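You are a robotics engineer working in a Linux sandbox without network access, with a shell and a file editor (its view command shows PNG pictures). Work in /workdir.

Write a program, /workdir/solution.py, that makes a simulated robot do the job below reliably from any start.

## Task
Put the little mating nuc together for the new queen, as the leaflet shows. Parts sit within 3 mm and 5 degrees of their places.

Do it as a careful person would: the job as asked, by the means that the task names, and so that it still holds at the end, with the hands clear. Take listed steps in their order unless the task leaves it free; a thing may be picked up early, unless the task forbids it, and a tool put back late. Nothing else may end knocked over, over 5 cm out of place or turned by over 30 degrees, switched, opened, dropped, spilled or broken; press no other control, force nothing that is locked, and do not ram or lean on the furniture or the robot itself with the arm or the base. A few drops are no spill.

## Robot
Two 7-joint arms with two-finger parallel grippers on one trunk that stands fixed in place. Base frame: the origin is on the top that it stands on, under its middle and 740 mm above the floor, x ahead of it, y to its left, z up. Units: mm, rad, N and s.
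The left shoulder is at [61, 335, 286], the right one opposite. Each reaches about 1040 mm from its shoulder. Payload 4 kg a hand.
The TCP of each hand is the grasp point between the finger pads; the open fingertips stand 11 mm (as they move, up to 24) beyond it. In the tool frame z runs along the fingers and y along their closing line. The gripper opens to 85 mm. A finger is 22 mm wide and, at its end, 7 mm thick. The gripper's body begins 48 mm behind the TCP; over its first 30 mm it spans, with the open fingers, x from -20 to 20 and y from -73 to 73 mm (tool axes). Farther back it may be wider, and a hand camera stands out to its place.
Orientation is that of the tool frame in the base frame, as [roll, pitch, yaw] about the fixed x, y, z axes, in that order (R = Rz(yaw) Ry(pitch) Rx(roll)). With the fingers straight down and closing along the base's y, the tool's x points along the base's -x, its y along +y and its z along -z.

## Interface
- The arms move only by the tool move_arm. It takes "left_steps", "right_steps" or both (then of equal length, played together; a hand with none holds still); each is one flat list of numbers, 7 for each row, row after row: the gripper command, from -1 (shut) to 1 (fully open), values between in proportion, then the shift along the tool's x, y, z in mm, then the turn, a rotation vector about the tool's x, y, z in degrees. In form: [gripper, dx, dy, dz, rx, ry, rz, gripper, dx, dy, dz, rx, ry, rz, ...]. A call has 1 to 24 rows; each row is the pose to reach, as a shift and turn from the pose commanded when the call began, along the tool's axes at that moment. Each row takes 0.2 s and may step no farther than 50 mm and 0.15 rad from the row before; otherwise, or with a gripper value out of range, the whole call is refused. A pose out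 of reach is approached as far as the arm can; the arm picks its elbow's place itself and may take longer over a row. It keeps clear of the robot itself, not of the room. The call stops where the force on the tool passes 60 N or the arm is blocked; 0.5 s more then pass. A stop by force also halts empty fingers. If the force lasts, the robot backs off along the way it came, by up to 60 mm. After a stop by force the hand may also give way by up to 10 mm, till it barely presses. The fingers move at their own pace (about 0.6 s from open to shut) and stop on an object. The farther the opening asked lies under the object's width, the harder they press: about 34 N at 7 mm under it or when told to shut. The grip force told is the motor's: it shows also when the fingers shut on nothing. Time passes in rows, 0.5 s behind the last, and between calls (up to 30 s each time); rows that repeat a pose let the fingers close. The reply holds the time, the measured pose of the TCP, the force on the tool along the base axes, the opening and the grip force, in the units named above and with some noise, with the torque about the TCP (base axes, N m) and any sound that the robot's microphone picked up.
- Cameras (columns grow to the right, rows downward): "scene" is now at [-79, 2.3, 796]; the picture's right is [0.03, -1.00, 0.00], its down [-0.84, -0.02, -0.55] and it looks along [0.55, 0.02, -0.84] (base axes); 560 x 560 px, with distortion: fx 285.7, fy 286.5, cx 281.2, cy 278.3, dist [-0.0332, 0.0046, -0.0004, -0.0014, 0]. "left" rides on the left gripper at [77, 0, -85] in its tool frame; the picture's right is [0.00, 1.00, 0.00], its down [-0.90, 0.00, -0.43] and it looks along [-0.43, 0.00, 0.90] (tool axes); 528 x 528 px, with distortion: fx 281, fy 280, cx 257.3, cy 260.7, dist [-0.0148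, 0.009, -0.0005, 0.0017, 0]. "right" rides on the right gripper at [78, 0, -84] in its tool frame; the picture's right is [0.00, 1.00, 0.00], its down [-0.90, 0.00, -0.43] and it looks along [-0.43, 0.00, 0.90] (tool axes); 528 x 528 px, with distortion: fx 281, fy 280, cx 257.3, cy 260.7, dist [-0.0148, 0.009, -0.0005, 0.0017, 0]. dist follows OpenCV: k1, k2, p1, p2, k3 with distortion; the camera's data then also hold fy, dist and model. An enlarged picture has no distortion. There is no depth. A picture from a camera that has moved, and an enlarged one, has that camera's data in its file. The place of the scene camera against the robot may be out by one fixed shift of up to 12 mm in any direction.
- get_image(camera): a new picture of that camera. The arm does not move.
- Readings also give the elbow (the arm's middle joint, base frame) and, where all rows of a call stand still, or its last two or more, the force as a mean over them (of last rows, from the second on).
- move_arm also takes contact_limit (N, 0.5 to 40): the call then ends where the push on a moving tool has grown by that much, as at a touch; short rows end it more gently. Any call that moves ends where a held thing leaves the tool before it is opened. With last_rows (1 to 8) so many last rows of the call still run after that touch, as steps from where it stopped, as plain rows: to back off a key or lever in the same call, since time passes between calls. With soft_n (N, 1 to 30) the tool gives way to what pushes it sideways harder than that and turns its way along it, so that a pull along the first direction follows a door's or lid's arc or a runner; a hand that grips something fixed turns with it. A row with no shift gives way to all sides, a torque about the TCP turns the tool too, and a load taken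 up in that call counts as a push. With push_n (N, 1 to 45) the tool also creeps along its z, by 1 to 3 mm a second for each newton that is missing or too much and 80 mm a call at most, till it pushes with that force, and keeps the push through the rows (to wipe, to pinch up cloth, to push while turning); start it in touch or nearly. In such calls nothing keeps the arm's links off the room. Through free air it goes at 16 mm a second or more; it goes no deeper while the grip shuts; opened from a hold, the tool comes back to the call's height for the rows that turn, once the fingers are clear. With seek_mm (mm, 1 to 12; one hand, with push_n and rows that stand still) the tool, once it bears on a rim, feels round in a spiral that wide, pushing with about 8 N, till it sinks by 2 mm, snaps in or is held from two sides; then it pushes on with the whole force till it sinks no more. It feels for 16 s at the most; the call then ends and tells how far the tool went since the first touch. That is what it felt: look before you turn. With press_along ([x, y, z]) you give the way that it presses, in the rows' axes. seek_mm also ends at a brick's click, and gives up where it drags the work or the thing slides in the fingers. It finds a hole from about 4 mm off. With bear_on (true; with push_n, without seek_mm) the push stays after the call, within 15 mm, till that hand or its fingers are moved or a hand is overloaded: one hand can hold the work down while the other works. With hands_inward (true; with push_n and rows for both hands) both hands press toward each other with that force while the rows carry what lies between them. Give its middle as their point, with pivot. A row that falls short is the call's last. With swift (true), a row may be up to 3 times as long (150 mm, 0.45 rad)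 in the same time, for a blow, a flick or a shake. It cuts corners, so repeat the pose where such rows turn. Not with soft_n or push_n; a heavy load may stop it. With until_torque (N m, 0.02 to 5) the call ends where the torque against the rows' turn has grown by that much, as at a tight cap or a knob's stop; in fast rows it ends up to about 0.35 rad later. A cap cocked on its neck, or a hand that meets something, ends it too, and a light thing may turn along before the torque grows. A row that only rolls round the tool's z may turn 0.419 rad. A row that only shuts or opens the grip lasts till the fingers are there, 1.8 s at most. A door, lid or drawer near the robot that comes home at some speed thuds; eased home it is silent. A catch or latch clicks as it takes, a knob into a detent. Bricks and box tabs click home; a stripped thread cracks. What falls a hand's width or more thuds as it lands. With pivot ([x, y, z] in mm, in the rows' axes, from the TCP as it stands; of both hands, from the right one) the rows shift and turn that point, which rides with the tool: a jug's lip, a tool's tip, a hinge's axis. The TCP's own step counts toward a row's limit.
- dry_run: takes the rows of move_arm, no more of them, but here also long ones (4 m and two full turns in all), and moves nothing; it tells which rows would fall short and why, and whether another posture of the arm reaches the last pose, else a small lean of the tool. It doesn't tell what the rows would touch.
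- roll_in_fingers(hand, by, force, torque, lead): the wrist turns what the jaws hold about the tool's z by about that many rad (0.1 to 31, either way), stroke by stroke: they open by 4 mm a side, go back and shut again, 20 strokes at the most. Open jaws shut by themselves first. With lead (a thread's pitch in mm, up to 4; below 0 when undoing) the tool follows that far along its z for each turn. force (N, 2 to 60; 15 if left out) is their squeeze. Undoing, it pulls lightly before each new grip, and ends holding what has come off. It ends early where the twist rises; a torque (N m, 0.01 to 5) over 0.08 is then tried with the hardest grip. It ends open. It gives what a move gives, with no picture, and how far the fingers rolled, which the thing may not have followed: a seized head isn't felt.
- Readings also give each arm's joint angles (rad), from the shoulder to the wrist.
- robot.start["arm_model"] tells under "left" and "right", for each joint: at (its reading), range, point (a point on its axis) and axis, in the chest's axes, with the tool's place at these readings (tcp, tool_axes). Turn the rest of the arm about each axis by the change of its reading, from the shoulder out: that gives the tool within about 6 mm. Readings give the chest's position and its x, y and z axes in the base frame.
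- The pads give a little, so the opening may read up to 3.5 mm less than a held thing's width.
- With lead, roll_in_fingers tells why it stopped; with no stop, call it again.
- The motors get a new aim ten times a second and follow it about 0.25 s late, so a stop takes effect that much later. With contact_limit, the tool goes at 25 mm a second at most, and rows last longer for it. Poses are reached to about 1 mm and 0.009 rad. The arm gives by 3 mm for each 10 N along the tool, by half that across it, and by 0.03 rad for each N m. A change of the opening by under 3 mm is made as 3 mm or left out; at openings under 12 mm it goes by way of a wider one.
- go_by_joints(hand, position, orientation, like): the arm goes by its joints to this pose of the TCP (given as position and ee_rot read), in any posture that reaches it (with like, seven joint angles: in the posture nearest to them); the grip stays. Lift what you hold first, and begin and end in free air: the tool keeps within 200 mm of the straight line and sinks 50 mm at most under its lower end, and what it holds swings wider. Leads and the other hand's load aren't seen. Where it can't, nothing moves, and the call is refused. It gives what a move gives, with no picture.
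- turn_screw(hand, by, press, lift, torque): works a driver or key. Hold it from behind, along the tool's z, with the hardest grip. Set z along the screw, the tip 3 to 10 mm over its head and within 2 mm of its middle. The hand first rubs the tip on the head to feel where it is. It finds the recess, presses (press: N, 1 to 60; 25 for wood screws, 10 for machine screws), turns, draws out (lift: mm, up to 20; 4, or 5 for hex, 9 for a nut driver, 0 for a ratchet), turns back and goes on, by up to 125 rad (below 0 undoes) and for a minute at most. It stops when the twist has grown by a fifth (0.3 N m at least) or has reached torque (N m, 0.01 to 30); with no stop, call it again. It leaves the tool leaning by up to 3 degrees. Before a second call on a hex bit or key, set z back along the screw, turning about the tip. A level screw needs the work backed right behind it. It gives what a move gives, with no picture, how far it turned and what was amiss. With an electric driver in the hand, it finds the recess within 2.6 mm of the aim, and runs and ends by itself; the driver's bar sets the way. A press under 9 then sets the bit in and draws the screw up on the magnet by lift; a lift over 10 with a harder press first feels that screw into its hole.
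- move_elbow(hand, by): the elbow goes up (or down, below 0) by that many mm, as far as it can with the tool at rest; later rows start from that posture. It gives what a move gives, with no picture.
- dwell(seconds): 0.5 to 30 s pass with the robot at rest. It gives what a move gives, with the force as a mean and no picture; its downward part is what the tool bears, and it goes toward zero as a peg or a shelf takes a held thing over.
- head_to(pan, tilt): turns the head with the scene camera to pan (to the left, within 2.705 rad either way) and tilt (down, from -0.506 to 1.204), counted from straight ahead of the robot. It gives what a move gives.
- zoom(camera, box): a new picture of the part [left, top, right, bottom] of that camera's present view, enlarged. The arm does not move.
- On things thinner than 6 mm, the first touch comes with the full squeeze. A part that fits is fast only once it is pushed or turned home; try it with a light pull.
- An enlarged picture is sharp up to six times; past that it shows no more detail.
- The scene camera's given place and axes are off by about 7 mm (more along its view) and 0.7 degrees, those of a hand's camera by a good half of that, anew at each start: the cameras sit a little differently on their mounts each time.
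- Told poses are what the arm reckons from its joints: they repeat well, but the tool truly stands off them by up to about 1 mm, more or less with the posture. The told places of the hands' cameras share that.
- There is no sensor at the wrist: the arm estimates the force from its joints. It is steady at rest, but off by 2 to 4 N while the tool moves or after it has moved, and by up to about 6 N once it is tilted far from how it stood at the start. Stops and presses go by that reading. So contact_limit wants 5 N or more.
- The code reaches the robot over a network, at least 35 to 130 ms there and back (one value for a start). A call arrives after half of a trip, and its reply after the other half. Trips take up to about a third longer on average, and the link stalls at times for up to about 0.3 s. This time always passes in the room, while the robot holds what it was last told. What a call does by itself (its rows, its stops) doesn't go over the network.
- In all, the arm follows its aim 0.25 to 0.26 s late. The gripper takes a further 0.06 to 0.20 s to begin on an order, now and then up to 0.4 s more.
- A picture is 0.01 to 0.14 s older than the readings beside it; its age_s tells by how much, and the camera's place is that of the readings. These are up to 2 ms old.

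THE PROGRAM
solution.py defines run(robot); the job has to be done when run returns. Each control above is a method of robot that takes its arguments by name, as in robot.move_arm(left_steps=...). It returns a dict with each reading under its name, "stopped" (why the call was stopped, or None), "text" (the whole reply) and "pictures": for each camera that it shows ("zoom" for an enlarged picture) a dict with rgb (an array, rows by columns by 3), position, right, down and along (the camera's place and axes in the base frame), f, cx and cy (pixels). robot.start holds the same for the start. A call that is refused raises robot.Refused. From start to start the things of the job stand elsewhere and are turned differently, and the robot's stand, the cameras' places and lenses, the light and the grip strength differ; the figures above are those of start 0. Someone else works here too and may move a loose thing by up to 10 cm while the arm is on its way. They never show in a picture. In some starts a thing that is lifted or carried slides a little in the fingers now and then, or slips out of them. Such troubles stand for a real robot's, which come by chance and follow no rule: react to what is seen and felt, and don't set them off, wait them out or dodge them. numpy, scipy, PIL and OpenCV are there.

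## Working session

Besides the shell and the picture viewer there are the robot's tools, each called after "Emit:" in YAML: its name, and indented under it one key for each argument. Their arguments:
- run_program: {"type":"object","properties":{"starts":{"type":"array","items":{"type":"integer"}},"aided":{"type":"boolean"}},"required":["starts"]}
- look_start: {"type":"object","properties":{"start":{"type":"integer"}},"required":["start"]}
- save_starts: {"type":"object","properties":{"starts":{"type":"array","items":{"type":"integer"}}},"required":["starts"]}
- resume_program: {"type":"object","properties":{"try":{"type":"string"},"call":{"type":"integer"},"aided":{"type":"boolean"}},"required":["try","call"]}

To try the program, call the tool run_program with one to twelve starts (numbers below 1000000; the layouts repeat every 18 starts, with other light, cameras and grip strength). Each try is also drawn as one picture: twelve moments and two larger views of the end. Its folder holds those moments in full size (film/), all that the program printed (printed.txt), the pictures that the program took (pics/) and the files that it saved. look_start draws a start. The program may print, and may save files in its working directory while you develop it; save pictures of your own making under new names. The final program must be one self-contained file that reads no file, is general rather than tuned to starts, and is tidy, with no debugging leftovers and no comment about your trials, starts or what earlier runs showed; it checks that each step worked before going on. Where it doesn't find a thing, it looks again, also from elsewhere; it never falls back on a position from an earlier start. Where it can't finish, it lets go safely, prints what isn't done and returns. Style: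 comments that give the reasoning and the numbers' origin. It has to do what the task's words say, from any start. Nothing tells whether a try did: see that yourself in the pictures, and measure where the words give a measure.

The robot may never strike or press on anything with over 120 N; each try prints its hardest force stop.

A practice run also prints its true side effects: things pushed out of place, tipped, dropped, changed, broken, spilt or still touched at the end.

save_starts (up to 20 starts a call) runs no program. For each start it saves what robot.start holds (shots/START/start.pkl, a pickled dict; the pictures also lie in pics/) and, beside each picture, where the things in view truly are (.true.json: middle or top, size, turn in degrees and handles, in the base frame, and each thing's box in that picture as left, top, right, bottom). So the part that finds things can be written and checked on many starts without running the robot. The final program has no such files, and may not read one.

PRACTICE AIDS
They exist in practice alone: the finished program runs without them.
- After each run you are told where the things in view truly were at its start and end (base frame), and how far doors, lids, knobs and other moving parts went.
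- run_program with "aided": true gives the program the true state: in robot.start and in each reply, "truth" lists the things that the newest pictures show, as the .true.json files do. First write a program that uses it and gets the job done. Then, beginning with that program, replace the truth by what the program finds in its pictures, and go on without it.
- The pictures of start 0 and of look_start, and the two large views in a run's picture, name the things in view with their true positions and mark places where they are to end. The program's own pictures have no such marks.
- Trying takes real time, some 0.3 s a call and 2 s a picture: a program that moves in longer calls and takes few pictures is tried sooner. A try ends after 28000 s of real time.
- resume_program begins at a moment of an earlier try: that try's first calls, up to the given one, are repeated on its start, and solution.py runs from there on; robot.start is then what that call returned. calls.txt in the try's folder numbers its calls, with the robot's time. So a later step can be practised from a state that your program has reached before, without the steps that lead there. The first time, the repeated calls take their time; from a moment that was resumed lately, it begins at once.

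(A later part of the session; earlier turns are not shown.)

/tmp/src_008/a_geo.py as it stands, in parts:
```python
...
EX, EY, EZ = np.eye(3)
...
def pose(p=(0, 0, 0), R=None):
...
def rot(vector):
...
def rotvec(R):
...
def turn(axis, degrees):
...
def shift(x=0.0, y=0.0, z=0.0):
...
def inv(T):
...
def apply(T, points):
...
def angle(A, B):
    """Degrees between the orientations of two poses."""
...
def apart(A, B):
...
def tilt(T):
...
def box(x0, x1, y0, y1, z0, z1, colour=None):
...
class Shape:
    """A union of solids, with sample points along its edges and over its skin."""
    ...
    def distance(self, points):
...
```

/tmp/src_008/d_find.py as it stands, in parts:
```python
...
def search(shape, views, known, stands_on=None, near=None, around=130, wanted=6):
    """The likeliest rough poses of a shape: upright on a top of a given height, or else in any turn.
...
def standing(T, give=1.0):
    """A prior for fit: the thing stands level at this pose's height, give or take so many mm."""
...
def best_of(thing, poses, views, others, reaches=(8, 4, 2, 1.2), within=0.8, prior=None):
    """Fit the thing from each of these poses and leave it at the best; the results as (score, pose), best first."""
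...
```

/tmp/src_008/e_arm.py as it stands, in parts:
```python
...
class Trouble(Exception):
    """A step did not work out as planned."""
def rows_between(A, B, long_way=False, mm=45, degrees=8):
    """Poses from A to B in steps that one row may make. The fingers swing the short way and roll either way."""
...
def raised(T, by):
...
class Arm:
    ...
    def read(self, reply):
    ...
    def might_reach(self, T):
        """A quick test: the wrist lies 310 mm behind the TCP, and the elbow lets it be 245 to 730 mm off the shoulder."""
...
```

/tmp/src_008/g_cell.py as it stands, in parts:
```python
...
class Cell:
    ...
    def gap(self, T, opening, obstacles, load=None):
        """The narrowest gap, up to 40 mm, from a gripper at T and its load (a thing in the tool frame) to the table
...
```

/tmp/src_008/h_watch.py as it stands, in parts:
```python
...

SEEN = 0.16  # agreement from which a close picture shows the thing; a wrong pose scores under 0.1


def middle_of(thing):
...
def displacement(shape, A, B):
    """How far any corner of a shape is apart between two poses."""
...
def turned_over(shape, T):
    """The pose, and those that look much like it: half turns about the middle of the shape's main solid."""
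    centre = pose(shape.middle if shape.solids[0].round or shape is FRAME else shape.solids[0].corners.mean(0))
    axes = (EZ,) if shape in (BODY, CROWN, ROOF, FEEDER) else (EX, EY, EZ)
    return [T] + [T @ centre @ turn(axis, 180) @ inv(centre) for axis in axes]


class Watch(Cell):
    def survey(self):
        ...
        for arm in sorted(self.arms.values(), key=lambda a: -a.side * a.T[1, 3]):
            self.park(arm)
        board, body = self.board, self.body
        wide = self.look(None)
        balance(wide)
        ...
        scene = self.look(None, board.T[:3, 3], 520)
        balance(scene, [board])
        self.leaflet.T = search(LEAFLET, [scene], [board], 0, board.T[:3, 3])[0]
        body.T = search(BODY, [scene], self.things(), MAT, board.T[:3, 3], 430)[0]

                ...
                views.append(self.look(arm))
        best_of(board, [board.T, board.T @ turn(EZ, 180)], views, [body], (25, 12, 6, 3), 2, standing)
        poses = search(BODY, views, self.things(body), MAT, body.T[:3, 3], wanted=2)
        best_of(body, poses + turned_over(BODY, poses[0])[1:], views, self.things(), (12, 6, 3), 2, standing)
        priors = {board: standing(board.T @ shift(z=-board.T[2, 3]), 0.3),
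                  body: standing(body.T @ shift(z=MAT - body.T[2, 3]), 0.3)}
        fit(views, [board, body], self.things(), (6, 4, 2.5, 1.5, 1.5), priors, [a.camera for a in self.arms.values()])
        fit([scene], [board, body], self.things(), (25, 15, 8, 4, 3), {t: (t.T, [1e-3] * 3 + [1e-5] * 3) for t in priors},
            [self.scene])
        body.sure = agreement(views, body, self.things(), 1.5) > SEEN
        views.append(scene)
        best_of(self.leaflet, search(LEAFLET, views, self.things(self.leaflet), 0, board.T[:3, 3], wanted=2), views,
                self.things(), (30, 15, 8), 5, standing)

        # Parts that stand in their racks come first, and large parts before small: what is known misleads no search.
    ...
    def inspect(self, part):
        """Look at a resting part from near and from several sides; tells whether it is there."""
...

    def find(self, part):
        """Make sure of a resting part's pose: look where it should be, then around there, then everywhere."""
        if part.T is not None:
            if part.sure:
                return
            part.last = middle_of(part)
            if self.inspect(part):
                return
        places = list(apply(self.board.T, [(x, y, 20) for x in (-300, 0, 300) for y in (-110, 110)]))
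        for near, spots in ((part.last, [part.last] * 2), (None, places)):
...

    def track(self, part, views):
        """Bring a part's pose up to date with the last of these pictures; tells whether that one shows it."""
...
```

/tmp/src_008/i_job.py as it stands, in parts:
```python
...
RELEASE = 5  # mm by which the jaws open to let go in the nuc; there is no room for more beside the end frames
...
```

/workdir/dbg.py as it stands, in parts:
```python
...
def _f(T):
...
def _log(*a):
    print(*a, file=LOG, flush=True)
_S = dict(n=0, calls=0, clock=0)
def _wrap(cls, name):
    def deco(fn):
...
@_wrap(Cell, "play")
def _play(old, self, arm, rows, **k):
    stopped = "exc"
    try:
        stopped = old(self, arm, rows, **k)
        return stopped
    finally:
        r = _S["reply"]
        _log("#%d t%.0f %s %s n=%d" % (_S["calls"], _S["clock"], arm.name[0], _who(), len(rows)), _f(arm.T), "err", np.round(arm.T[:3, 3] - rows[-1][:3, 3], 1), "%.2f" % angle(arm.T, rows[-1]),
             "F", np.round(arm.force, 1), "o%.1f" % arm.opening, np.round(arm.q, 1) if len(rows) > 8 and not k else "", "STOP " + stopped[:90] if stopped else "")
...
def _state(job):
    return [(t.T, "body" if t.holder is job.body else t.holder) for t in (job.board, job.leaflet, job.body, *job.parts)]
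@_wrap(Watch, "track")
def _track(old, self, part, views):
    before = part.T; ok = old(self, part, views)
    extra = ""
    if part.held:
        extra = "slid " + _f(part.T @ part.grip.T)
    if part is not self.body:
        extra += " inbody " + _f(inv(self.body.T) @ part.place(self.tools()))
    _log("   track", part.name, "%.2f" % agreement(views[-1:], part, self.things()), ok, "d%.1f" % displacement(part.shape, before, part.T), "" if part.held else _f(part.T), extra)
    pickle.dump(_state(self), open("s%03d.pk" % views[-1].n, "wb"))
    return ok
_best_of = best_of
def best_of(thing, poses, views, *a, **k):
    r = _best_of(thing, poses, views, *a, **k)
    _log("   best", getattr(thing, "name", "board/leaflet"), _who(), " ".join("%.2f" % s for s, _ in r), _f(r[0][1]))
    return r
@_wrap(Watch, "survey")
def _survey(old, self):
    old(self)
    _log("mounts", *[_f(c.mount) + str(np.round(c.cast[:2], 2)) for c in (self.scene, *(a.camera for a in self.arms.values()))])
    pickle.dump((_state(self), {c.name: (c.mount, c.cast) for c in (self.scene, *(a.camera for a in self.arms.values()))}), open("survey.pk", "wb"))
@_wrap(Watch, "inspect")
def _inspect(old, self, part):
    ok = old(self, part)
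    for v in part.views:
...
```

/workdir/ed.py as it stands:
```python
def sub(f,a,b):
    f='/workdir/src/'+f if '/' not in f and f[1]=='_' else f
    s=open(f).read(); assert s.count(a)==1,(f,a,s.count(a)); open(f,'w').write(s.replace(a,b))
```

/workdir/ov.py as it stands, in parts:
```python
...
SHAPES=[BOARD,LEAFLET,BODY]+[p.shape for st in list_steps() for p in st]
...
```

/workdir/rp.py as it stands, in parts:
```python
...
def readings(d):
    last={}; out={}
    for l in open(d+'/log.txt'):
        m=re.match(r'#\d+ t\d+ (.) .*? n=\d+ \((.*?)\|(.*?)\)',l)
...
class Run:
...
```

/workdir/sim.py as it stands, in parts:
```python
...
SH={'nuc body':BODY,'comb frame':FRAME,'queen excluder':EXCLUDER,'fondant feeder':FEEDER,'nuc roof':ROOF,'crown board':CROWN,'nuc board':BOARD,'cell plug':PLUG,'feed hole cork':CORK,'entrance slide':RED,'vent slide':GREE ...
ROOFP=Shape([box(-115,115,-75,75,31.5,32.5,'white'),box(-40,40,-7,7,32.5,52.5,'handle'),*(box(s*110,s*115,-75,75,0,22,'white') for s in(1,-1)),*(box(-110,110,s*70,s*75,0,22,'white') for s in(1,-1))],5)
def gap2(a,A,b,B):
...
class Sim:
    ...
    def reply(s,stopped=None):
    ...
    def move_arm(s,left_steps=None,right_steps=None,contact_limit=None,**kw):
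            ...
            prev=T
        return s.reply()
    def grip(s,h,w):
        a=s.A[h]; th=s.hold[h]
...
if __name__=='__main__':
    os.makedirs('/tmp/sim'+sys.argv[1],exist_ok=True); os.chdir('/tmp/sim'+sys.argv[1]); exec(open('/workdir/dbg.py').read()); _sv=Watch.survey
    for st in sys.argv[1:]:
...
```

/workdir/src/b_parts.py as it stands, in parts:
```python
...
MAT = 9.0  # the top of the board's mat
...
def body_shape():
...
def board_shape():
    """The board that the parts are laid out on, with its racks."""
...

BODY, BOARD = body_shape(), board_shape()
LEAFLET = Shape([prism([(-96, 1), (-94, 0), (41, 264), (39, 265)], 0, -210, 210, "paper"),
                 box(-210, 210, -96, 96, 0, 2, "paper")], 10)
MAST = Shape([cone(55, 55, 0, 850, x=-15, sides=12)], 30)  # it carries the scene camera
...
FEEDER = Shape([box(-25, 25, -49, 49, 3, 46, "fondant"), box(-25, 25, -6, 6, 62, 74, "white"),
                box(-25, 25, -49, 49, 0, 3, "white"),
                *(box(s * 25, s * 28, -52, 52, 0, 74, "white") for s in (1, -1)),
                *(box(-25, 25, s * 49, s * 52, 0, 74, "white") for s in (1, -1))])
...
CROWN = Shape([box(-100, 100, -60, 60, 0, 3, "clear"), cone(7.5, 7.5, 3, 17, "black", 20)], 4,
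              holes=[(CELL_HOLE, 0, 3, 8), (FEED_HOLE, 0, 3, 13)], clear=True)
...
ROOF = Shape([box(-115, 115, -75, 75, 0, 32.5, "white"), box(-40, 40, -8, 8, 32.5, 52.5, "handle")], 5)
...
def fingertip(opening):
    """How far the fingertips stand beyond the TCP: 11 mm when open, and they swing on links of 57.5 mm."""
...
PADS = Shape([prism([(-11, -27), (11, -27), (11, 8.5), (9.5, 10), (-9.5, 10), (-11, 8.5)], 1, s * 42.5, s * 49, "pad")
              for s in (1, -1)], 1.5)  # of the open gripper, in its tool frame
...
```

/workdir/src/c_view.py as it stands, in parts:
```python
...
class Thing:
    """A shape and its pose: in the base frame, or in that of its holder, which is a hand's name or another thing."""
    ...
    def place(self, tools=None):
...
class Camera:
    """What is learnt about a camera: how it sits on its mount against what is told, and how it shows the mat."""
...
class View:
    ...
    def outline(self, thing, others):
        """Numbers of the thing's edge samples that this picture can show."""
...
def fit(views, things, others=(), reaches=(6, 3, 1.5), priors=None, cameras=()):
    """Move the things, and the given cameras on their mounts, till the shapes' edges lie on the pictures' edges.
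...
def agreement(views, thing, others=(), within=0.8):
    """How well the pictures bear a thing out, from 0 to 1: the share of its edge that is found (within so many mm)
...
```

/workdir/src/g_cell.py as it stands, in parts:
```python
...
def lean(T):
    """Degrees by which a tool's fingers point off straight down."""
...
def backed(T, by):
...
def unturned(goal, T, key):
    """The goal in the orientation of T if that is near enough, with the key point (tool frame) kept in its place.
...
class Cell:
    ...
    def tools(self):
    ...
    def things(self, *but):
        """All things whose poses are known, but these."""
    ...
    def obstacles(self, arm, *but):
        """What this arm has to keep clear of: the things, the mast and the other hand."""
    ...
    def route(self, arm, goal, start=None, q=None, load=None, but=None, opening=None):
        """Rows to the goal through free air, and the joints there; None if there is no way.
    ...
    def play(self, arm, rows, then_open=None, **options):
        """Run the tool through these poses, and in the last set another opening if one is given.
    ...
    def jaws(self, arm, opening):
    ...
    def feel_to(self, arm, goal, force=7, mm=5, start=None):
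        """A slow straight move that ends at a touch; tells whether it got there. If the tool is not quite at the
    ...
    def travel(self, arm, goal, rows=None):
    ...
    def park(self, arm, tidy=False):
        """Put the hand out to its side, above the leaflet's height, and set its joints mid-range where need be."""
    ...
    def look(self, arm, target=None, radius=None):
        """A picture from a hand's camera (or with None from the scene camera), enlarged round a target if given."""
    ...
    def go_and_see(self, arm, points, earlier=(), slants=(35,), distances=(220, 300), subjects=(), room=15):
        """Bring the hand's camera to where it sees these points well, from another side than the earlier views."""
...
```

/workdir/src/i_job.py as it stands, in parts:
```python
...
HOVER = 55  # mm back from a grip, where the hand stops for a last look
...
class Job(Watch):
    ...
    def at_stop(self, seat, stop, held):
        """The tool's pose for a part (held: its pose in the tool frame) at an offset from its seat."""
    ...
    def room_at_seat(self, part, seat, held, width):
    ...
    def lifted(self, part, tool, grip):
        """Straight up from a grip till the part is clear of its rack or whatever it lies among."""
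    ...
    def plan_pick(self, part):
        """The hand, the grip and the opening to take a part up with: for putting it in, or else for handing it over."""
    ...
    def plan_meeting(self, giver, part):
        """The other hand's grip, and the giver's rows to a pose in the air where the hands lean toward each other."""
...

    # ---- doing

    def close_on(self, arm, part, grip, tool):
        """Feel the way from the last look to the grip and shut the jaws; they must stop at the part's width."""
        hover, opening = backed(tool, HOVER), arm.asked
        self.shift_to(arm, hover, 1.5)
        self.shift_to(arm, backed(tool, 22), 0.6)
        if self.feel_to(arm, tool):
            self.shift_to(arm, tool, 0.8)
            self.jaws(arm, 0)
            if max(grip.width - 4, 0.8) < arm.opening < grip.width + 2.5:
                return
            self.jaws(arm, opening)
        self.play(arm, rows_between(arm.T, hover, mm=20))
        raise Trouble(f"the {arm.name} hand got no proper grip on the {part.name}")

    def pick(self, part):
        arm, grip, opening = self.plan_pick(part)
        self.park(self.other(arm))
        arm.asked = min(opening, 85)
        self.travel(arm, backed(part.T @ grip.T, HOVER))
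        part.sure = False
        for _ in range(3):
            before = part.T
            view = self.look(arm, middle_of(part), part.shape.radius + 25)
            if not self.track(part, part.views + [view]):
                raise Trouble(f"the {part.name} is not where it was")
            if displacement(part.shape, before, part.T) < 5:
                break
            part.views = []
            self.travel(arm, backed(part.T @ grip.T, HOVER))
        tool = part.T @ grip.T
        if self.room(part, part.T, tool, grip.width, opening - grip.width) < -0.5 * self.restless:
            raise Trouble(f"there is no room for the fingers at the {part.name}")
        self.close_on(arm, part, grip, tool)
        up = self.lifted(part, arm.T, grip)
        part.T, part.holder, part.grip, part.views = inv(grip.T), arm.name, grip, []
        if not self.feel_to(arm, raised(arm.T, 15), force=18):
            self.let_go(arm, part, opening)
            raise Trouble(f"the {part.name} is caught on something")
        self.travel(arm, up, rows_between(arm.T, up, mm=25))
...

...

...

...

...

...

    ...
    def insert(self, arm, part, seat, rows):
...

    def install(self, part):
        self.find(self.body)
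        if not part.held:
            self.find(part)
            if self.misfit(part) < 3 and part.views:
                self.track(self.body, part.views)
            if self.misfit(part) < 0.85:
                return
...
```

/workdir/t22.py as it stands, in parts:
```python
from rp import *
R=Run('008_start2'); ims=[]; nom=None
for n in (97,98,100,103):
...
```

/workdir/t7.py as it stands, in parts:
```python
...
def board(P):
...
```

```bash
cd /workdir; cat > /tmp/e1.py <<'E'
import sys; sys.path.insert(0,'/workdir')
from ed import sub
sub('h_watch.py','''SEEN = 0.16  # agreement from which a close picture shows the thing; a wrong pose scores under 0.1
''','''SEEN = 0.16  # agreement from which a close picture shows the thing; a wrong pose scores under 0.1
FIXED = [1e-3] * 3 + [1e-5] * 3  # deviations of a prior that lets nothing move
''')
sub('h_watch.py','''    axes = (EZ,) if shape in (BODY, CROWN, ROOF, FEEDER) else (EX, EY, EZ)
    return [T] + [T @ centre @ turn(axis, 180) @ inv(centre) for axis in axes]
''','''    axes = (EZ,) if shape in (BODY, CROWN, ROOF) else (EX, EY, EZ)
    return [T] + [T @ centre @ turn(axis, 180) @ inv(centre) for axis in axes]


def pinched(part, T):
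    """A part's pose in the tool frame once the jaws have shut on it at T. Flat pads square and centre what they hold,
    but leave a round knob turned as it was."""
    off = T @ part.grip.T
    spin = rotvec(off) * (EY + EZ if part.shape is CROWN else EY)
    pinch = shift(z=fingertip(part.grip.width) - 5)
    return pinch @ pose((inv(pinch) @ off @ pinch)[:3, 3] * (1, 0, 1), rot(spin)) @ inv(pinch) @ inv(part.grip.T)
''')
sub('h_watch.py','''        self.leaflet.T = search(LEAFLET, [scene], [board], 0, board.T[:3, 3])[0]
        body.T''','''        # The leaflet is white like several parts, so it has to be known first. It stands about square to the board.
        poses = search(LEAFLET, [scene], [board], 0, board.T[:3, 3], wanted=2)
        x, y, _ = apply(inv(board.T), poses[0][:3, 3])
        poses += [board.T @ shift(x + dx, y + dy, -board.T[2, 3]) for dx in range(-80, 81, 40) for dy in (-30, 0, 30)]
        leaflets = [T for _, T in best_of(self.leaflet, poses, [scene], [board], (30, 15, 8), 4, standing)[:3]]
        body.T''')
sub('h_watch.py','''        best_of(board, [board.T, board.T @ turn(EZ, 180)], views, [body], (25, 12, 6, 3), 2, standing)
''','''        # A camera's own finger pads are the one thing whose place it knows exactly.
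        pads, cameras = [Thing(PADS, np.eye(4), name) for name in self.arms], [a.camera for a in self.arms.values()]
        priors = {pad: (pad.T, FIXED) for pad in pads}
        fit(views, pads, (), (16, 10, 6, 3, 1.5), priors, cameras)
        best_of(board, [board.T, board.T @ turn(EZ, 180)], views, [body], (25, 12, 6, 3), 2, standing)
''')
sub('h_watch.py','''        priors = {board: standing(board.T @ shift(z=-board.T[2, 3]), 0.3),
                  body: standing(body.T @ shift(z=MAT - body.T[2, 3]), 0.3)}
        fit(views, [board, body], self.things(), (6, 4, 2.5, 1.5, 1.5), priors, [a.camera for a in self.arms.values()])
        fit([scene], [board, body], self.things(), (25, 15, 8, 4, 3), {t: (t.T, [1e-3] * 3 + [1e-5] * 3) for t in priors},
            [self.scene])
        body.sure = agreement(views, body, self.things(), 1.5) > SEEN
        views.append(scene)
        best_of(self.leaflet, search(LEAFLET, views, self.things(self.leaflet), 0, board.T[:3, 3], wanted=2), views,
                self.things(), (30, 15, 8), 5, standing)
''','''        priors[board] = standing(raised(board.T, -board.T[2, 3]), 0.3)
        priors[body] = standing(raised(body.T, MAT - body.T[2, 3]), 0.3)
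        fit(views, [board, body, *pads], [self.leaflet], (6, 4, 2.5, 1.5, 1.5), priors, cameras)
        fit([scene], [board, body], [self.leaflet], (25, 15, 8, 4, 3), {t: (t.T, FIXED) for t in (board, body)},
            [self.scene])
        body.sure = agreement(views, body, self.things(), 1.5) > SEEN
        views.append(scene)
        best_of(self.leaflet, leaflets, views, [board, body], (15, 8, 5), 4, standing)
''')
s=open('/workdir/src/h_watch.py').read()
s=s[:s.index('    def track(self, part, views):')]+'''    def track(self, thing, views, but=None):
        """Bring a resting thing's pose up to date; the agreement with the last of the pictures."""
        start, others, results = thing.T, self.things(but), []
        expected, sigma = standing(start, 2) if thing is self.body else (start, [3, 3, 2, 0.02, 0.02, 0.1])
        for reaches, loose in (((2, 1.2, 1), 1), ((10, 5, 2.5, 1.5, 1), 2)):
            thing.T = start
            fit(views, [thing], others, reaches, {thing: (expected, np.multiply(sigma, loose))})
            score = agreement(views[-1:], thing, others)
            # Most of the time nothing has moved, so a pose farther off has to agree better by that much more.
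            results.append((score / (1 + min(displacement(thing.shape, start, thing.T), 20) / 30), score, thing.T))
        _, score, T = max(results, key=lambda result: result[0])
        thing.T = T if score > SEEN / 2 else start
        return score

    def track_held(self, part, views, fresh=False):
        """Bring a held part's pose up to date from its own hand's pictures; tells by how many mm it has slipped.

        One camera judges depth poorly, so the pose is kept tied to the anchor unless another agrees clearly better.
        """
        others, anchor = self.things(), part.anchor

        def attempt(start, reaches, slide, swing):
            part.T = start
            sigma = [slide, 0.5, slide, 0.005, swing, swing if part.shape is CROWN else 0.005]
            fit(views, [part], others, reaches, {part: (start, sigma)})
            return agreement(views, part, others), part.T

        score, steady = attempt(anchor, (4, 2, 1.2, 1), 1.5, 0.015) if fresh else attempt(anchor, (1.5, 1), 0.7, 0.005)
        results = [attempt(anchor, (3, 1.5, 1), 3, 0.05), attempt(anchor, (10, 5, 2.5, 1.5, 1), 6, 0.15)]
        if max(score, results[0][0], results[1][0]) < 1.5 * SEEN:
            pinch = shift(z=fingertip(part.grip.width) - 5)
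            results += [attempt(pinch @ shift(z=dz) @ turn(EY, a) @ inv(pinch) @ anchor, (8, 4, 2, 1), 6, 0.15)
                        for a in (0, 12, -12, 25, -25, 45, -45) for dz in (0, 5) if a or dz]
        better, T = max(results, key=lambda result: result[0])
        slip = displacement(part.shape, anchor, T)
        if better > max(1.25 * score + 0.03, SEEN) and slip > 1.2:
            part.T = part.anchor = T
            return slip
        part.T = steady
        if fresh:
            part.anchor = steady
        return 0

    def track_jointly(self, part, views, side):
        """Fit a held part and the body to its own hand's pictures and the other hand's. The arms' readings disagree by
        a millimetre or two, so the other camera's place is fitted as well."""
        camera = Camera(side.camera.name)
        camera.cast, side.told, side.camera = side.camera.cast, side.T, camera
        priors = {part: (part.T, [1, 0.5, 1, 0.005, 0.01, 0.005]), self.body: standing(self.body.T, 2)}
        fit(views + [side], [part, self.body], self.things(part, self.body), (4, 2.5, 1.5, 1), priors, [camera])
'''
open('/workdir/src/h_watch.py','w').write(s)
E
python /tmp/e1.py; grep -n "things(" src/*.py | head -50
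```

```text
src/g_cell.py:42:    def things(self, *but):
src/g_cell.py:76:        return self.things(self.load(arm), *but) + [self.mast, Thing(gripper_shape(round(other.opening)), other.T)]
src/h_watch.py:50:        body.T = search(BODY, [scene], self.things(), MAT, board.T[:3, 3], 430)[0]
src/h_watch.py:59:            balance(views[-1], self.things())
src/h_watch.py:68:        poses = search(BODY, views, self.things(body), MAT, body.T[:3, 3], wanted=2)
src/h_watch.py:69:        best_of(body, poses + turned_over(BODY, poses[0])[1:], views, self.things(), (12, 6, 3), 2, standing)
src/h_watch.py:75:        body.sure = agreement(views, body, self.things(), 1.5) > SEEN
src/h_watch.py:91:        others, poses = self.things(part), [self.board.T @ home for home in part.homes]
src/h_watch.py:96:            return best_of(part, poses + turned_over(BODY, poses[0])[1:], views, self.things(), (12, 6, 3), 1.5,
src/h_watch.py:113:            score = best_of(part, turned_over(BODY, part.T), part.views, self.things(), prior=lambda T: standing(T, 5))
src/h_watch.py:115:            others = self.things(part)
src/h_watch.py:157:        start, others, results = thing.T, self.things(but), []
src/h_watch.py:174:        others, anchor = self.things(), part.anchor
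src/h_watch.py:204:        fit(views + [side], [part, self.body], self.things(part, self.body), (4, 2.5, 1.5, 1), priors, [camera])
src/i_job.py:26:        others = self.things(part) + [self.mast]
src/i_job.py:32:        others = self.things(part) + [self.mast]
src/i_job.py:48:            if self.gap(raised(tool, by), grip.width, self.things(part), Thing(part.shape, inv(grip.T))) > 8:
```

```bash
cd /workdir; cat > /tmp/e2.py <<'E'
import sys; sys.path.insert(0,'/workdir')
from ed import sub
sub('h_watch.py','''[part, self.body], self.things(part, self.body), (4''','''[part, self.body], self.things(), (4''')
s=open('/workdir/src/i_job.py').read()
a=s.index('    # ---- doing'); b=s.index('    def install(self, part):')
new='''    # ---- doing

    def close_on(self, arm, part, grip, T):
        """Feel the way to a grip on a part at T and shut the jaws; they must stop at the part's width."""
        tool, opening = T @ grip.T, arm.asked
        self.play(arm, rows_between(arm.T, backed(tool, 22), mm=17))
        goal = unturned(tool, arm.T, fingertip(grip.width) * EZ)
        if self.feel_to(arm, goal, start=backed(goal, 22)) and (apart(arm.T, goal) < 1.2 or self.feel_to(arm, goal)):
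            self.jaws(arm, 0)
            if max(grip.width - 4, 0.8) < arm.opening < grip.width + 2.5:
                part.holder, part.grip, part.views = arm.name, grip, []
                part.T = part.anchor = pinched(part, inv(arm.T) @ T)
                return
            self.jaws(arm, opening)
        self.play(arm, rows_between(arm.T, backed(tool, HOVER), mm=20))
        raise Trouble(f"the {arm.name} hand got no proper grip on the {part.name}")

    def pick(self, part):
        arm, grip, opening = self.plan_pick(part)
        self.park(self.other(arm))
        arm.asked = min(opening, 85)
        self.travel(arm, backed(part.T @ grip.T, HOVER))
        part.sure = False
        for _ in range(3):
            before = part.T
            if self.track(part, part.views + [self.look(arm, middle_of(part), part.shape.radius + 25)]) < SEEN:
                raise Trouble(f"the {part.name} is not where it was")
            if displacement(part.shape, before, part.T) < 5:
                break
            part.views = []
            self.travel(arm, backed(part.T @ grip.T, HOVER))
        if self.room(part, part.T, part.T @ grip.T, grip.width, opening - grip.width) < -0.5 * self.restless:
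            raise Trouble(f"there is no room for the fingers at the {part.name}")
        self.close_on(arm, part, grip, part.T)
        up = self.lifted(part, arm.T, grip)
        if not self.feel_to(arm, raised(arm.T, 15), force=18):
            self.let_go(arm, part, opening)
            raise Trouble(f"the {part.name} is caught on something")
        self.travel(arm, up, rows_between(arm.T, up, mm=25))
        self.track_held(part, [self.look(arm)], fresh=True)

    def let_go(self, arm, part, opening):
        """Open so far and draw back; once the fingers are clear they open fully, to be out of the camera's way."""
        part.T, part.holder, part.sure = part.place(self.tools()), None, False
        self.jaws(arm, opening)
        clear, away = backed(arm.T, 14), backed(arm.T, HOVER)
        room = self.gap(away, 85, self.obstacles(arm)) > 10
        self.play(arm, [clear] + rows_between(clear, away, mm=25) + [away], then_open=85 if room else None)

    def hand_over(self, giver, part):
        """Pass the part to the other hand in the air, into a grip by which it can be put in."""
        taker = self.other(giver)
        self.park(taker)
        plan = self.plan_meeting(giver, part)
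        if plan is None:
            self.set_down(giver, part)
            raise Trouble(f"the {part.name} can't be put in as it was held")
        grip, rows = plan
        self.travel(giver, rows[-1], rows)
        self.track_held(part, [self.look(giver)])
        taker.asked = min(grip.width + 12, 85)
        seen = Thing(part.shape, part.place(self.tools()))  # the part as the taker's own camera places it
        self.travel(taker, backed(seen.T @ grip.T, HOVER))
        if self.track(seen, [self.look(taker, middle_of(seen), part.shape.radius + 25)], part) < SEEN / 2:
            self.park(taker)
            self.set_down(giver, part)
            raise Trouble(f"the {part.name} is not held as was thought")
        opening = part.grip.width + 12
        self.close_on(taker, part, grip, seen.T)
        self.jaws(giver, opening)
        self.play(giver, rows_between(giver.T, backed(giver.T, 70), mm=20))
        self.park(giver)
        self.track_held(part, [self.look(taker)], fresh=True)

    def set_down(self, arm, part):
        """Lay a part on a free spot of the board, in the way that keeps the hand most upright."""
        others, held = self.obstacles(arm), part.T
        rests = sorted(part.shape.rests, key=lambda R: lean(pose(R=R) @ inv(held)))[:2]
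        spots = apply(self.board.T, [(x, y, MAT) for x in range(-380, 381, 40) for y in range(-120, 121, 40)])
        # Room is worth up to 90 mm around the part, so that it can be taken up again in any way.
        column = np.c_[np.zeros((3, 2)), (6, 30, 80)]
        room = np.min([t.shape.distance(apply(inv(t.place(self.tools())), (spots[:, None] + column).reshape(-1, 3)))
                       .reshape(-1, 3).min(1) * (15 if t is self.board else 1) for t in others], 0)
        worth = np.minimum(room - part.shape.radius, 90) - np.linalg.norm(spots - arm.points[1] - (400, 0, 0), axis=1) / 8
        for R, spot in itertools.product(rests, spots[np.argsort(-worth)[:40]]):
            for yaw in range(0, 360, 60):
                T = turn(EZ, yaw) @ pose(R=R)
                corners = apply(T, part.shape.hull)
                tool = pose(spot - (*corners[:, :2].mean(0), corners[:, 2].min())) @ T @ inv(held)
                if arm.might_reach(tool) and self.gap(raised(tool, 12), part.grip.width + 12, others, part) > 10:
                    way = self.route(arm, raised(tool, 12))
                    if way:
                        self.travel(arm, raised(tool, 12), way[0])
                        self.feel_to(arm, raised(tool, -1), mm=2)
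                        return self.let_go(arm, part, part.grip.width + 12)

    def onlooker(self, arm, part, seat):
        """The other hand, brought to where it sees the part going in; None if it can't get there."""
        other = self.other(arm)
        points = apply(self.body.T @ seat, part.shape.hull)
        try:
            self.go_and_see(other, points, (), (65, 55, 75), (300, 360), [part, self.body], 35)
        except Trouble:
            return None
        return other

    def sight(self, arm, part, onlooker, close=False):
        """Measure the held part and the body in the same pictures, so that the camera's own errors cancel."""
        key = apply(part.place(self.tools()), part.key)
        views = [self.look(arm, key, 70)] if close and part.shape.radius < 100 else []
        views.append(self.look(arm))
        self.track_held(part, views)
        side = onlooker and self.look(onlooker, middle_of(self.body) + 30 * EZ, 160)
        self.body.sure = self.track(self.body, [side] if side else views) > SEEN
        if not self.body.sure:
            raise Trouble("the nuc body is not where it was")
        if side:
            self.track_jointly(part, views, side)

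    def misfit(self, part, lower=0):
        """How far a part, set so many mm lower, is from its seat, where 1 is the task's 3 mm or 5 degrees."""
        T = raised(inv(self.body.T) @ part.place(self.tools()), -lower)
        return min(max(np.linalg.norm(apply(T, part.shape.middle) - apply(seat, part.shape.middle)) / 3,
                       (tilt(T) if part.round else angle(T, seat)) / 5) for seat in part.seats)

    def try_entry(self, arm, part, seat, stops, nudge, onlooker):
        """Lower the part from stop to stop, setting it right on the way; tells whether it got home."""
        def tool(stop):
            return unturned(self.at_stop(seat, stop + nudge, part.T), arm.T, apply(part.T, part.key))

        def lower(above, stop, force=7, mm=3):
            return self.feel_to(arm, tool(stop), force, mm, tool(above)) and arm.T[2, 3] < tool(stop)[2, 3] + 1.5

        above = stops[0]
        for number, stop in enumerate(stops[1:]):
            if not lower(above, stop, mm=3 if number else 5):
                return False
            self.sight(arm, part, onlooker, close=not number)
            off = apply(arm.T @ part.T, part.key) - apply(tool(stop) @ part.T, part.key)
            if number and displacement(part.shape, arm.T @ part.T, tool(stop) @ part.T) > 3:
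                return False  # a corner is caught, and the part turns in the fingers
            above = stop
            if not number and (np.linalg.norm(off[:2]) > 0.6 or angle(arm.T, tool(stop)) > 0):
                above = stop - 3 * EZ  # the last free millimetres serve to set it right
                lower(stop, above)
        # A part that is home stops the hand within a millimetre or two of where it should, or slips a little.
        if lower(above, 3 * EZ, part.push, 3 if above[2] < 30 else 5):
            lower(3 * EZ, -5 * EZ, part.push, 1.5)
        reached = (inv(self.body.T) @ arm.T @ part.T)[2, 3] - seat[2, 3]
        if not -3.7 < reached < 2.2:
            return False
        self.track_held(part, [self.look(arm)])
        return self.misfit(part, reached) < 0.9

    def rise_to(self, arm, part, seat, stop):
        """Straight up, till the part is at least as high as this stop."""
        rise = self.at_stop(seat, stop, part.T)[2, 3] - arm.T[2, 3]
        if rise > 0:
            self.play(arm, rows_between(arm.T, raised(arm.T, rise), mm=10))

    def seat_part(self, arm, part, seat):
        """Try the entry till it works: three times as measured, then a little to each side. Tells whether it did."""
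        stops, onlooker = part.stops, None
        nudges = [0 * EX] * 3 + [mm * sign * way for mm in (0.8, 1.6) for way in part.nudges for sign in (1, -1)]
        for count, nudge in enumerate(nudges):
            # The roof hides the body from the hand that holds it; and two eyes may do what one has failed at.
            if count == (0 if part.shape is ROOF or self.restless else 2):
                onlooker = self.onlooker(arm, part, seat)
            for _ in range(3):
                self.sight(arm, part, onlooker)
                goal = self.at_stop(seat, stops[0], part.T)
                if displacement(part.shape, arm.T @ part.T, goal @ part.T) < 4:
                    break
                if self.room_at_seat(part, seat, part.T, part.grip.width) < -1.5:
                    return False
                self.feel_to(arm, goal)
            if self.try_entry(arm, part, seat, stops, nudge, onlooker):
                return True
            stops = [part.stops[1] + 6 * EZ] + part.stops[1:]
            self.rise_to(arm, part, seat, stops[0])
        return False

    def insert(self, arm, part, seat, rows):
        self.travel(arm, rows[-1], rows)
        try:
            if not self.seat_part(arm, part, seat):
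                raise Trouble(f"the {part.name} does not go in")
        except Trouble:
            if part.held:
                self.rise_to(arm, part, seat, part.stops[0])
            raise
        self.let_go(arm, part, part.grip.width + RELEASE)
        # The touch has told that it is in. It could still have come up with the fingers, or fallen over.
        view = self.look(arm)
        self.track(self.body, [view])
        part.T = placed = self.body.T @ seat
        there, in_sight = agreement([view], part, self.things()), len(view.outline(part, self.things(part))) > 60
        best = self.track(part, [view])
        if in_sight and (best < SEEN / 2 or (self.misfit(part) > 0.8 and there < 0.75 * best)):
            raise Trouble(f"the {part.name} may not sit right")
        part.T = placed

'''
open('/workdir/src/i_job.py','w').write(s[:a]+new+s[b:])
E
python /tmp/e2.py
```

```text
(no output)
```

```bash
cd /workdir; cat > /tmp/e3.py <<'E'
import sys; sys.path.insert(0,'/workdir')
from ed import sub
sub('i_job.py','''        column = np.c_[np.zeros((3, 2)), (6, 30, 80)]
        room = np.min([t.shape.distance(apply(inv(t.place(self.tools())), (spots[:, None] + column).reshape(-1, 3)))
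                       .reshape(-1, 3).min(1) * (15 if t is self.board else 1) for t in others], 0)
''','''        around = [Thing(RACKS, self.board.T)] + [t for t in others if t is not self.board]
        room = np.min([t.shape.distance(apply(inv(t.place(self.tools())), spots + 10 * EZ)) for t in around], 0)
''')
sub('b_parts.py','''BODY, BOARD = body_shape(), board_shape()
''','''BODY, BOARD = body_shape(), board_shape()
RACKS = Shape(BOARD.solids[2:])
''')
E
python /tmp/e3.py
cat > t24.py <<'E'
from rp import *
# wrong latching of the body tracker after a move
rng=np.random.default_rng(0)
class W(Watch):
    def __init__(s,L): s.board,s.leaflet,s.body=L[:3]; s.parts=L[3:]
for name in ('008_start2','008_start13','008_start1'):
    R=Run(name); lines=open(R.d+'/log.txt').read().split('\n'); firsts=[]; flag=False
    for l in lines:
        if 'travel<insert' in l: flag=True
        m=re.match(r'#\d+ view (\d+) .*sight',l)
        if m and flag: firsts.append(int(m[1])); flag=False
    for n in firsts[:14]:
        v=R.view(n); L=v.after; w=W(L); true=L[2].T; s0=w.track(w.body,[v]); true=w.body.T; out=[]
        for k in range(14):
            a=rng.uniform(0,6.3); d=rng.uniform(8,60) if k%2 else 0; w.body.T=shift(d*np.cos(a),d*np.sin(a))@true@shift(0 if k%2 else rng.choice([-36,36,-14,14,-50,50,20,-20]))@turn(EZ,rng.normal(0,3)*(k%4==1))
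            s=w.track(w.body,[v]); e=displacement(BODY,true,w.body.T)
            if e>2: out.append(s)
        print(name,n,v.camera.name,[t.name if hasattr(t,'name') else SHAPES.index(t.shape) for t in L if t.held],'right %.2f'%s0,'wrong',np.round(sorted(out)[::-1][:5],2),flush=True)
E
OMP_NUM_THREADS=1 OPENBLAS_NUM_THREADS=1 timeout 550 python t24.py
```

```text
008_start2 11 left [3] right 0.55 wrong [0.28 0.18 0.17 0.16 0.16]
008_start2 20 left [4] right 0.45 wrong [0.25 0.1  0.1  0.07 0.06]
008_start2 28 right [5] right 0.46 wrong [0.21 0.21 0.19 0.19 0.17]
008_start2 36 right [5] right 0.30 wrong [0.17 0.13 0.12 0.12 0.11]
008_start2 44 left [5] right 0.29 wrong [0.14 0.1  0.1  0.1  0.08]
008_start2 57 left [8] right 0.39 wrong [0.21 0.17 0.17 0.15 0.13]
008_start2 70 left [9] right 0.39 wrong [0.15 0.14 0.14 0.11 0.09]
008_start2 81 left [8] right 0.33 wrong [0.16 0.13 0.12 0.11 0.09]
008_start2 98 left [10] right 0.28 wrong [0.21 0.21 0.21 0.19 0.13]
008_start2 116 left [11] right 0.39 wrong [0.22 0.2  0.19 0.19 0.15]
008_start2 127 left [12] right 0.23 wrong [0.19 0.19 0.18 0.18 0.12]
008_start2 144 right [13] right 0.26 wrong [0.13 0.13 0.08 0.06 0.06]
008_start2 184 right [13] right 0.27 wrong [0.14 0.08 0.08 0.07 0.07]
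008_start2 225 right [13] right 0.26 wrong [0.15 0.14 0.14 0.1  0.09]
008_start13 11 left [3] right 0.51 wrong [0.19 0.19 0.19 0.16 0.15]
008_start13 31 right [4] right 0.43 wrong [0.18 0.14 0.14 0.14 0.13]
008_start13 39 right [5] right 0.43 wrong [0.2 0.2 0.2 0.2 0.2]
008_start13 60 right [5] right 0.47 wrong [0.26 0.26 0.26 0.24 0.23]
008_start13 80 left [5] right 0.34 wrong [0.17 0.15 0.15 0.15 0.15]
008_start13 109 left [5] right 0.28 wrong [0.12 0.09 0.09 0.09 0.09]
008_start1 11 left [3] right 0.46 wrong [0.22 0.16 0.16 0.15 0.13]
008_start1 20 left [4] right 0.25 wrong [0.22 0.19 0.18 0.18 0.15]
008_start1 28 right [5] right 0.45 wrong [0.23 0.19 0.19 0.17 0.15]
008_start1 36 right [5] right 0.32 wrong [0.18 0.12 0.12 0.11 0.1 ]
008_start1 44 left [5] right 0.29 wrong [0.15 0.15 0.15 0.11 0.08]
008_start1 52 right [8] right 0.36 wrong [0.19 0.16 0.12 0.11 0.11]
008_start1 94 right [8] right 0.34 wrong [0.18 0.18 0.15 0.15 0.14]
008_start1 121 right [9] right 0.41 wrong [0.19 0.17 0.17 0.12 0.11]
008_start1 158 right [9] right 0.42 wrong [0.17 0.17 0.12 0.11 0.11]
008_start1 192 left [9] right 0.46 wrong [0.26 0.14 0.13 0.13 0.12]
008_start1 204 left [8] right 0.43 wrong [0.22 0.18 0.18 0.16 0.14]
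```

```bash
cd /workdir; cat > t25.py <<'E'
from rp import *
rng=np.random.default_rng(0)
class W(Watch):
    def __init__(s,L): s.board,s.leaflet,s.body=L[:3]; s.parts=L[3:]
for name in sys.argv[1:]:
    R=Run(name); lines=open(R.d+'/log.txt').read().split('\n'); firsts=[]; flag=False
    for l in lines:
        if 'travel<insert' in l: flag=True
        m=re.match(r'#\d+ view (\d+) .*sight',l)
        if m and flag: firsts.append(int(m[1])); flag=False
    for n in firsts[:12]:
        v=R.view(n); L=v.after; w=W(L); true=L[2].T; s0=w.track(w.body,[v]); true=w.body.T; out=[]
        for k in range(2):
            a=rng.uniform(0,6.3); d=rng.uniform(20,100); w.body.T=shift(d*np.cos(a),d*np.sin(a))@true; t0=time.time()
            poses=search(BODY,[v],w.things(w.body),MAT,w.body.T[:3,3],wanted=2); e0=[min(displacement(BODY,true,P) for P in turned_over(BODY,p)) for p in poses]; t1=time.time()
            poses=[min(turned_over(BODY,p),key=lambda P:angle(P,true)) for p in poses]
            r=best_of(w.body,poses,[v],w.things(),(20,10,5,2.5,1.2),0.8,lambda T:standing(T,2))
            out.append('%s -> %.2f e%.1f %.1fs+%.1fs'%(np.round(e0),r[0][0],displacement(BODY,true,w.body.T),t1-t0,time.time()-t1))
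        print(name,n,[SHAPES.index(t.shape) for t in L if t.held],'right %.2f'%s0,*out,flush=True)
E
export OMP_NUM_THREADS=1 OPENBLAS_NUM_THREADS=1; (timeout 550 python t25.py 008_start2 > /tmp/o1 &  timeout 550 python t25.py 008_start1 > /tmp/o2; wait); cat /tmp/o1 /tmp/o2
```

```text
008_start2 11 [3] right 0.55 [ 6. 36.] -> 0.55 e0.1 0.7s+0.5s [36. 33.] -> 0.17 e15.6 0.6s+0.6s
008_start2 20 [4] right 0.45 [199. 281.] -> 0.01 e201.5 0.7s+0.4s [169. 215.] -> 0.02 e219.2 0.5s+0.4s
008_start2 28 [5] right 0.46 [ 6. 72.] -> 0.46 e0.0 0.7s+0.6s [ 9. 73.] -> 0.46 e0.0 0.5s+0.4s
008_start2 36 [5] right 0.30 [  5. 219.] -> 0.30 e0.0 0.5s+0.5s [45.  7.] -> 0.30 e0.0 0.5s+0.4s
008_start2 44 [5] right 0.29 [236.   3.] -> 0.29 e0.2 0.8s+0.6s [242.   3.] -> 0.29 e0.2 0.8s+0.7s
008_start2 57 [8] right 0.39 [ 4. 98.] -> 0.39 e0.1 0.8s+0.6s [  3. 214.] -> 0.39 e0.1 0.8s+0.6s
008_start2 70 [9] right 0.39 [ 12. 205.] -> 0.39 e0.0 0.8s+0.6s [  7. 207.] -> 0.39 e0.0 0.8s+0.6s
008_start2 81 [8] right 0.33 [ 21. 257.] -> 0.33 e0.0 0.8s+0.6s [ 23. 212.] -> 0.33 e0.0 0.8s+0.6s
008_start2 98 [10] right 0.28 [363. 238.] -> 0.04 e362.3 0.8s+0.3s [209. 321.] -> 0.04 e193.1 0.7s+0.4s
008_start2 116 [11] right 0.39 [216.   3.] -> 0.39 e0.0 0.6s+0.4s [9. 3.] -> 0.39 e0.0 0.5s+0.4s
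008_start2 127 [12] right 0.23 [353. 293.] -> 0.03 e344.2 0.5s+0.2s [352. 347.] -> 0.03 e370.8 0.5s+0.2s
008_start2 144 [13] right 0.26 [ 76. 166.] -> 0.05 e182.0 0.5s+0.4s [  5. 124.] -> 0.26 e0.0 0.5s+0.4s
008_start1 11 [3] right 0.46 [ 3. 27.] -> 0.45 e0.0 0.8s+0.5s [ 3. 45.] -> 0.45 e0.0 0.5s+0.4s
008_start1 20 [4] right 0.25 [62. 27.] -> 0.19 e17.6 0.6s+0.3s [30. 60.] -> 0.19 e21.9 0.5s+0.4s
008_start1 28 [5] right 0.45 [ 3. 11.] -> 0.45 e0.5 0.8s+0.5s [ 53. 226.] -> 0.15 e36.0 0.7s+0.6s
008_start1 36 [5] right 0.32 [ 32. 211.] -> 0.14 e22.2 0.7s+0.6s [215.  32.] -> 0.14 e22.2 0.7s+0.5s
008_start1 44 [5] right 0.29 [  4. 239.] -> 0.29 e0.1 0.6s+0.6s [  3. 237.] -> 0.29 e0.1 0.6s+0.5s
008_start1 52 [8] right 0.36 [  2. 234.] -> 0.36 e0.1 0.6s+0.4s [258.   4.] -> 0.36 e0.1 0.6s+0.4s
008_start1 94 [8] right 0.34 [ 10. 260.] -> 0.34 e0.1 0.5s+0.4s [ 10. 109.] -> 0.34 e0.1 0.6s+0.4s
008_start1 121 [9] right 0.41 [119.  15.] -> 0.40 e0.1 0.5s+0.4s [ 15. 120.] -> 0.40 e0.1 0.5s+0.4s
008_start1 158 [9] right 0.42 [  6. 139.] -> 0.42 e0.2 0.5s+0.4s [  4. 117.] -> 0.42 e0.2 0.5s+0.4s
008_start1 192 [9] right 0.46 [160. 164.] -> 0.05 e170.9 0.5s+0.6s [160. 165.] -> 0.05 e170.9 0.6s+0.6s
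008_start1 204 [8] right 0.43 [143. 204.] -> 0.13 e229.3 0.6s+0.5s [132. 141.] -> 0.04 e129.6 0.6s+0.5s
```

```bash
cd /workdir; cat > /tmp/e4.py <<'E'
import sys; sys.path.insert(0,'/workdir')
from ed import sub
sub('i_job.py','''        self.body.sure = self.track(self.body, [side] if side else views) > SEEN
''','''        before = self.body.T  # a body that was moved far fits in many wrong places; it needs a proper search
        score = self.track(self.body, [side] if side else views)
        self.body.sure = score > SEEN and displacement(BODY, before, self.body.T) < 7
''')
sub('i_job.py','''        for _ in range(3):
            before = part.T
            if self.track(part, part.views + [self.look(arm, middle_of(part), part.shape.radius + 25)]) < SEEN:
                raise Trouble(f"the {part.name} is not where it was")
            if displacement(part.shape, before, part.T) < 5:
                break
            part.views = []
            self.travel(arm, backed(part.T @ grip.T, HOVER))
''','''        before = part.T
        score = self.track(part, part.views + [self.look(arm, middle_of(part), part.shape.radius + 25)])
        if score < SEEN or displacement(part.shape, before, part.T) > 7:
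            raise Trouble(f"the {part.name} is not where it was")
''')
sub('i_job.py','''            if not self.seat_part(arm, part, seat):
                raise''','''            if not self.seat_part(arm, part, seat):
                self.body.sure = False
                raise''')
sub('i_job.py','''        self.find(self.body)
        if not part.held:
            self.find(part)
''','''        self.find(self.body)
        if part.held and self.restless and self.restless % 2 == 0:  # this hold has had its chances
            self.set_down(self.arms[part.holder], part)
        if not part.held:
            self.find(part, afresh=self.restless in (1, 4))
''')
sub('h_watch.py','''    def find(self, part):
        """Make sure of a resting part's pose: look where it should be, then around there, then everywhere."""
        if part.T is not None:
            if part.sure:
                return
            part.last = middle_of(part)
            if self.inspect(part):
                return
''','''    def find(self, part, afresh=False):
        """Make sure of a resting part's pose: look where it should be, then around there, then everywhere.
        Afresh: what was taken for the part may have been something else, so begin with everywhere."""
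        if afresh:
            part.last = None
        elif part.T is not None:
            if part.sure:
                return
            part.last = middle_of(part)
            if self.inspect(part):
                return
''')
sub('h_watch.py','''            score = best_of(part, turned_over(BODY, part.T), part.views, self.things(), prior=lambda T: standing(T, 5))
''','''            poses = [part.T] + search(BODY, part.views, self.things(part), MAT, middle, wanted=2)
            score = best_of(part, [turned for T in poses for turned in turned_over(BODY, T)], part.views, self.things(),
                            (15, 8, 4, 2, 1.2), prior=lambda T: standing(T, 5))
''')
sub('/workdir/dbg.py','''def _play(old, self, arm, rows, **k):
    stopped = "exc"
''','''def _play(old, self, arm, rows, **k):
    stopped = "exc"
    if _S["clock"] > _CAP[0]:
        _CAP[0] = 1e9; raise KeyboardInterrupt
    _MOVES.append((arm.name, arm.T, rows[-1], k))
''')
sub('/workdir/dbg.py','''        r = _S["reply"]
''','''        r = _S["reply"]; _MOVES[-1] += (arm.T, stopped, _S["calls"])
''')
sub('/workdir/dbg.py','''_S = dict(n=0, calls=0, clock=0)
''','''_S = dict(n=0, calls=0, clock=0); _CAP = [1000]; _MOVES = []
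_run0 = run
def run(robot):
    try:
        _run0(robot)
    except KeyboardInterrupt:
        print("capped")
    finally:
        pickle.dump(_MOVES, open("moves.pk", "wb"))
''')
s=open('/workdir/dbg.py').read()
a=s.index('@_wrap(Watch, "track")'); b=s.index('_best_of = best_of')
s=s[:a]+'''@_wrap(Watch, "track")
def _track(old, self, part, views, *a):
    before = part.T; score = old(self, part, views, *a)
    extra = "" if part is self.body else " inbody " + _f(inv(self.body.T) @ part.place(self.tools()))
    _log("   track", getattr(part, "name", "seen"), "%.2f" % score, "d%.1f" % displacement(part.shape, before, part.T), _f(part.T), extra)
    pickle.dump(_state(self), open("s%03d.pk" % views[-1].n, "wb"))
    return score
@_wrap(Watch, "track_held")
def _held(old, self, part, views, **k):
    before = part.T; slip = old(self, part, views, **k)
    _log("   track", part.name, "%.2f" % agreement(views, part, self.things()), "d%.1f" % displacement(part.shape, before, part.T), "SLIP %.1f" % slip if slip else "",
         "slid " + _f(part.T @ part.grip.T), "inbody " + _f(inv(self.body.T) @ part.place(self.tools())))
    pickle.dump(_state(self), open("s%03d.pk" % views[-1].n, "wb"))
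    return slip
@_wrap(Watch, "track_jointly")
def _joint(old, self, part, views, side):
    old(self, part, views, side)
    _log("   track joint %.2f %.2f" % (agreement([side], part, self.things()), agreement([side], self.body, self.things())), "cam", _f(side.camera.mount), "inbody " + _f(inv(self.body.T) @ part.place(self.tools())))
@_wrap(Job, "try_entry")
def _entry(old, self, arm, part, seat, *a):
    ok = old(self, arm, part, seat, *a)
    _log("   ENTRY", part.name, ok, _f(inv(seat) @ inv(self.body.T) @ arm.T @ part.T))
    return ok
'''+s[b:]
open('/workdir/dbg.py','w').write(s)
sub('/workdir/sim.py','''box(-115,115,-75,75,31.5,32.5,'white'),box(-40,40,-7,7,32.5,52.5,'handle')''','''box(-115,115,-75,75,31.5,32.5,'white'),box(-40,40,-8,8,32.5,52.5,'handle'),*(box(s*102,s*115,-75,75,10,22,'white') for s in(1,-1))''')
sub('/workdir/sim.py','''            prev=T
        return s.reply()''','''            prev=T
        s.grip(h,42.5*(rows[-1,0]+1))
        return s.reply()''')
E
python /tmp/e4.py; export OMP_NUM_THREADS=1 OPENBLAS_NUM_THREADS=1; (timeout 560 python sim.py 1 > /tmp/o1 2>&1 &  timeout 560 python sim.py 2 > /tmp/o2 2>&1; wait); cat /tmp/o1 /tmp/o2
```

```text
=== start 1
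survey 36s body True nuc b:0.2 queen:0.9 feede:0.3 comb :0.4 comb :0.6 comb :0.6 vent :0.5 entra:0.3 crown:0.4 cork:0.3 cell :0.4 roof:0.2
   sim: contact nuc body
The queen excluder is in.
   sim: contact nuc body
The feeder is in.
   sim: contact nuc body
   sim: contact nuc body
Trying again: the comb frame does not go in
   SIM: CRASH right nuc board -4.241383
Trying again: the right hand did not arrive: force
   SIM: CRASH right nuc board -4.217346
Trying again: the right hand did not arrive: force
   SIM: CRASH right nuc board -4.217346
Trying again: the right hand did not arrive: force
   SIM: CRASH right nuc board -4.217346
Trying again: the right hand did not arrive: force
   SIM: CRASH right nuc board -4.217346
Trying again: the right hand did not arrive: force
   SIM: CRASH right nuc board -4.217346
Trying again: the right hand did not arrive: force
   SIM: CRASH right nuc board -4.217346
While clearing away: the right hand did not arrive: force
Not done: comb frame, comb frame, comb frame, vent slide, entrance slide, crown board, cork, cell plug, roof
END t=157 pics=33 hits=['nuc board', 'nuc board', 'nuc board', 'nuc board', 'nuc board', 'nuc board', 'nuc board'] queen  0.2, fondan 0.3, comb f 465.2, comb f 201.2, comb f 256.8, entran 87.9, vent s 106.9, crown  271.6, cell p 139.2, feed h 136.6, nuc ro 278.5
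cpu 68
=== start 2
survey 34s body True nuc b:0.2 queen:0.7 feede:0.3 comb :0.4 comb :0.5 comb :0.5 vent :0.7 entra:20.7 crown:0.4 cork:0.1 cell :0.2 roof:0.2
   sim: contact nuc body
The queen excluder is in.
   sim: contact nuc body
The feeder is in.
   sim: contact nuc body
The comb frame is in.
   sim: contact nuc body
The comb frame is in.
   sim: contact nuc body
The comb frame is in.
   sim: contact nuc body
The vent slide is in.
   sim: contact nuc body
The entrance slide is in.
   sim: contact nuc body
The crown board is in.
   sim: contact crown board
The cork is in.
   sim: contact crown board
The cell plug is in.
   sim: contact nuc body
The roof is in.
The nuc is put together.
END t=413 pics=110 hits=[] queen  0.2, fondan 0.2, comb f 0.1, comb f 0.4, comb f 0.4, crown  0.2, feed h 0.2, nuc ro 0.1, entran 0.2, vent s 0.3, cell p 0.3
cpu 158
```

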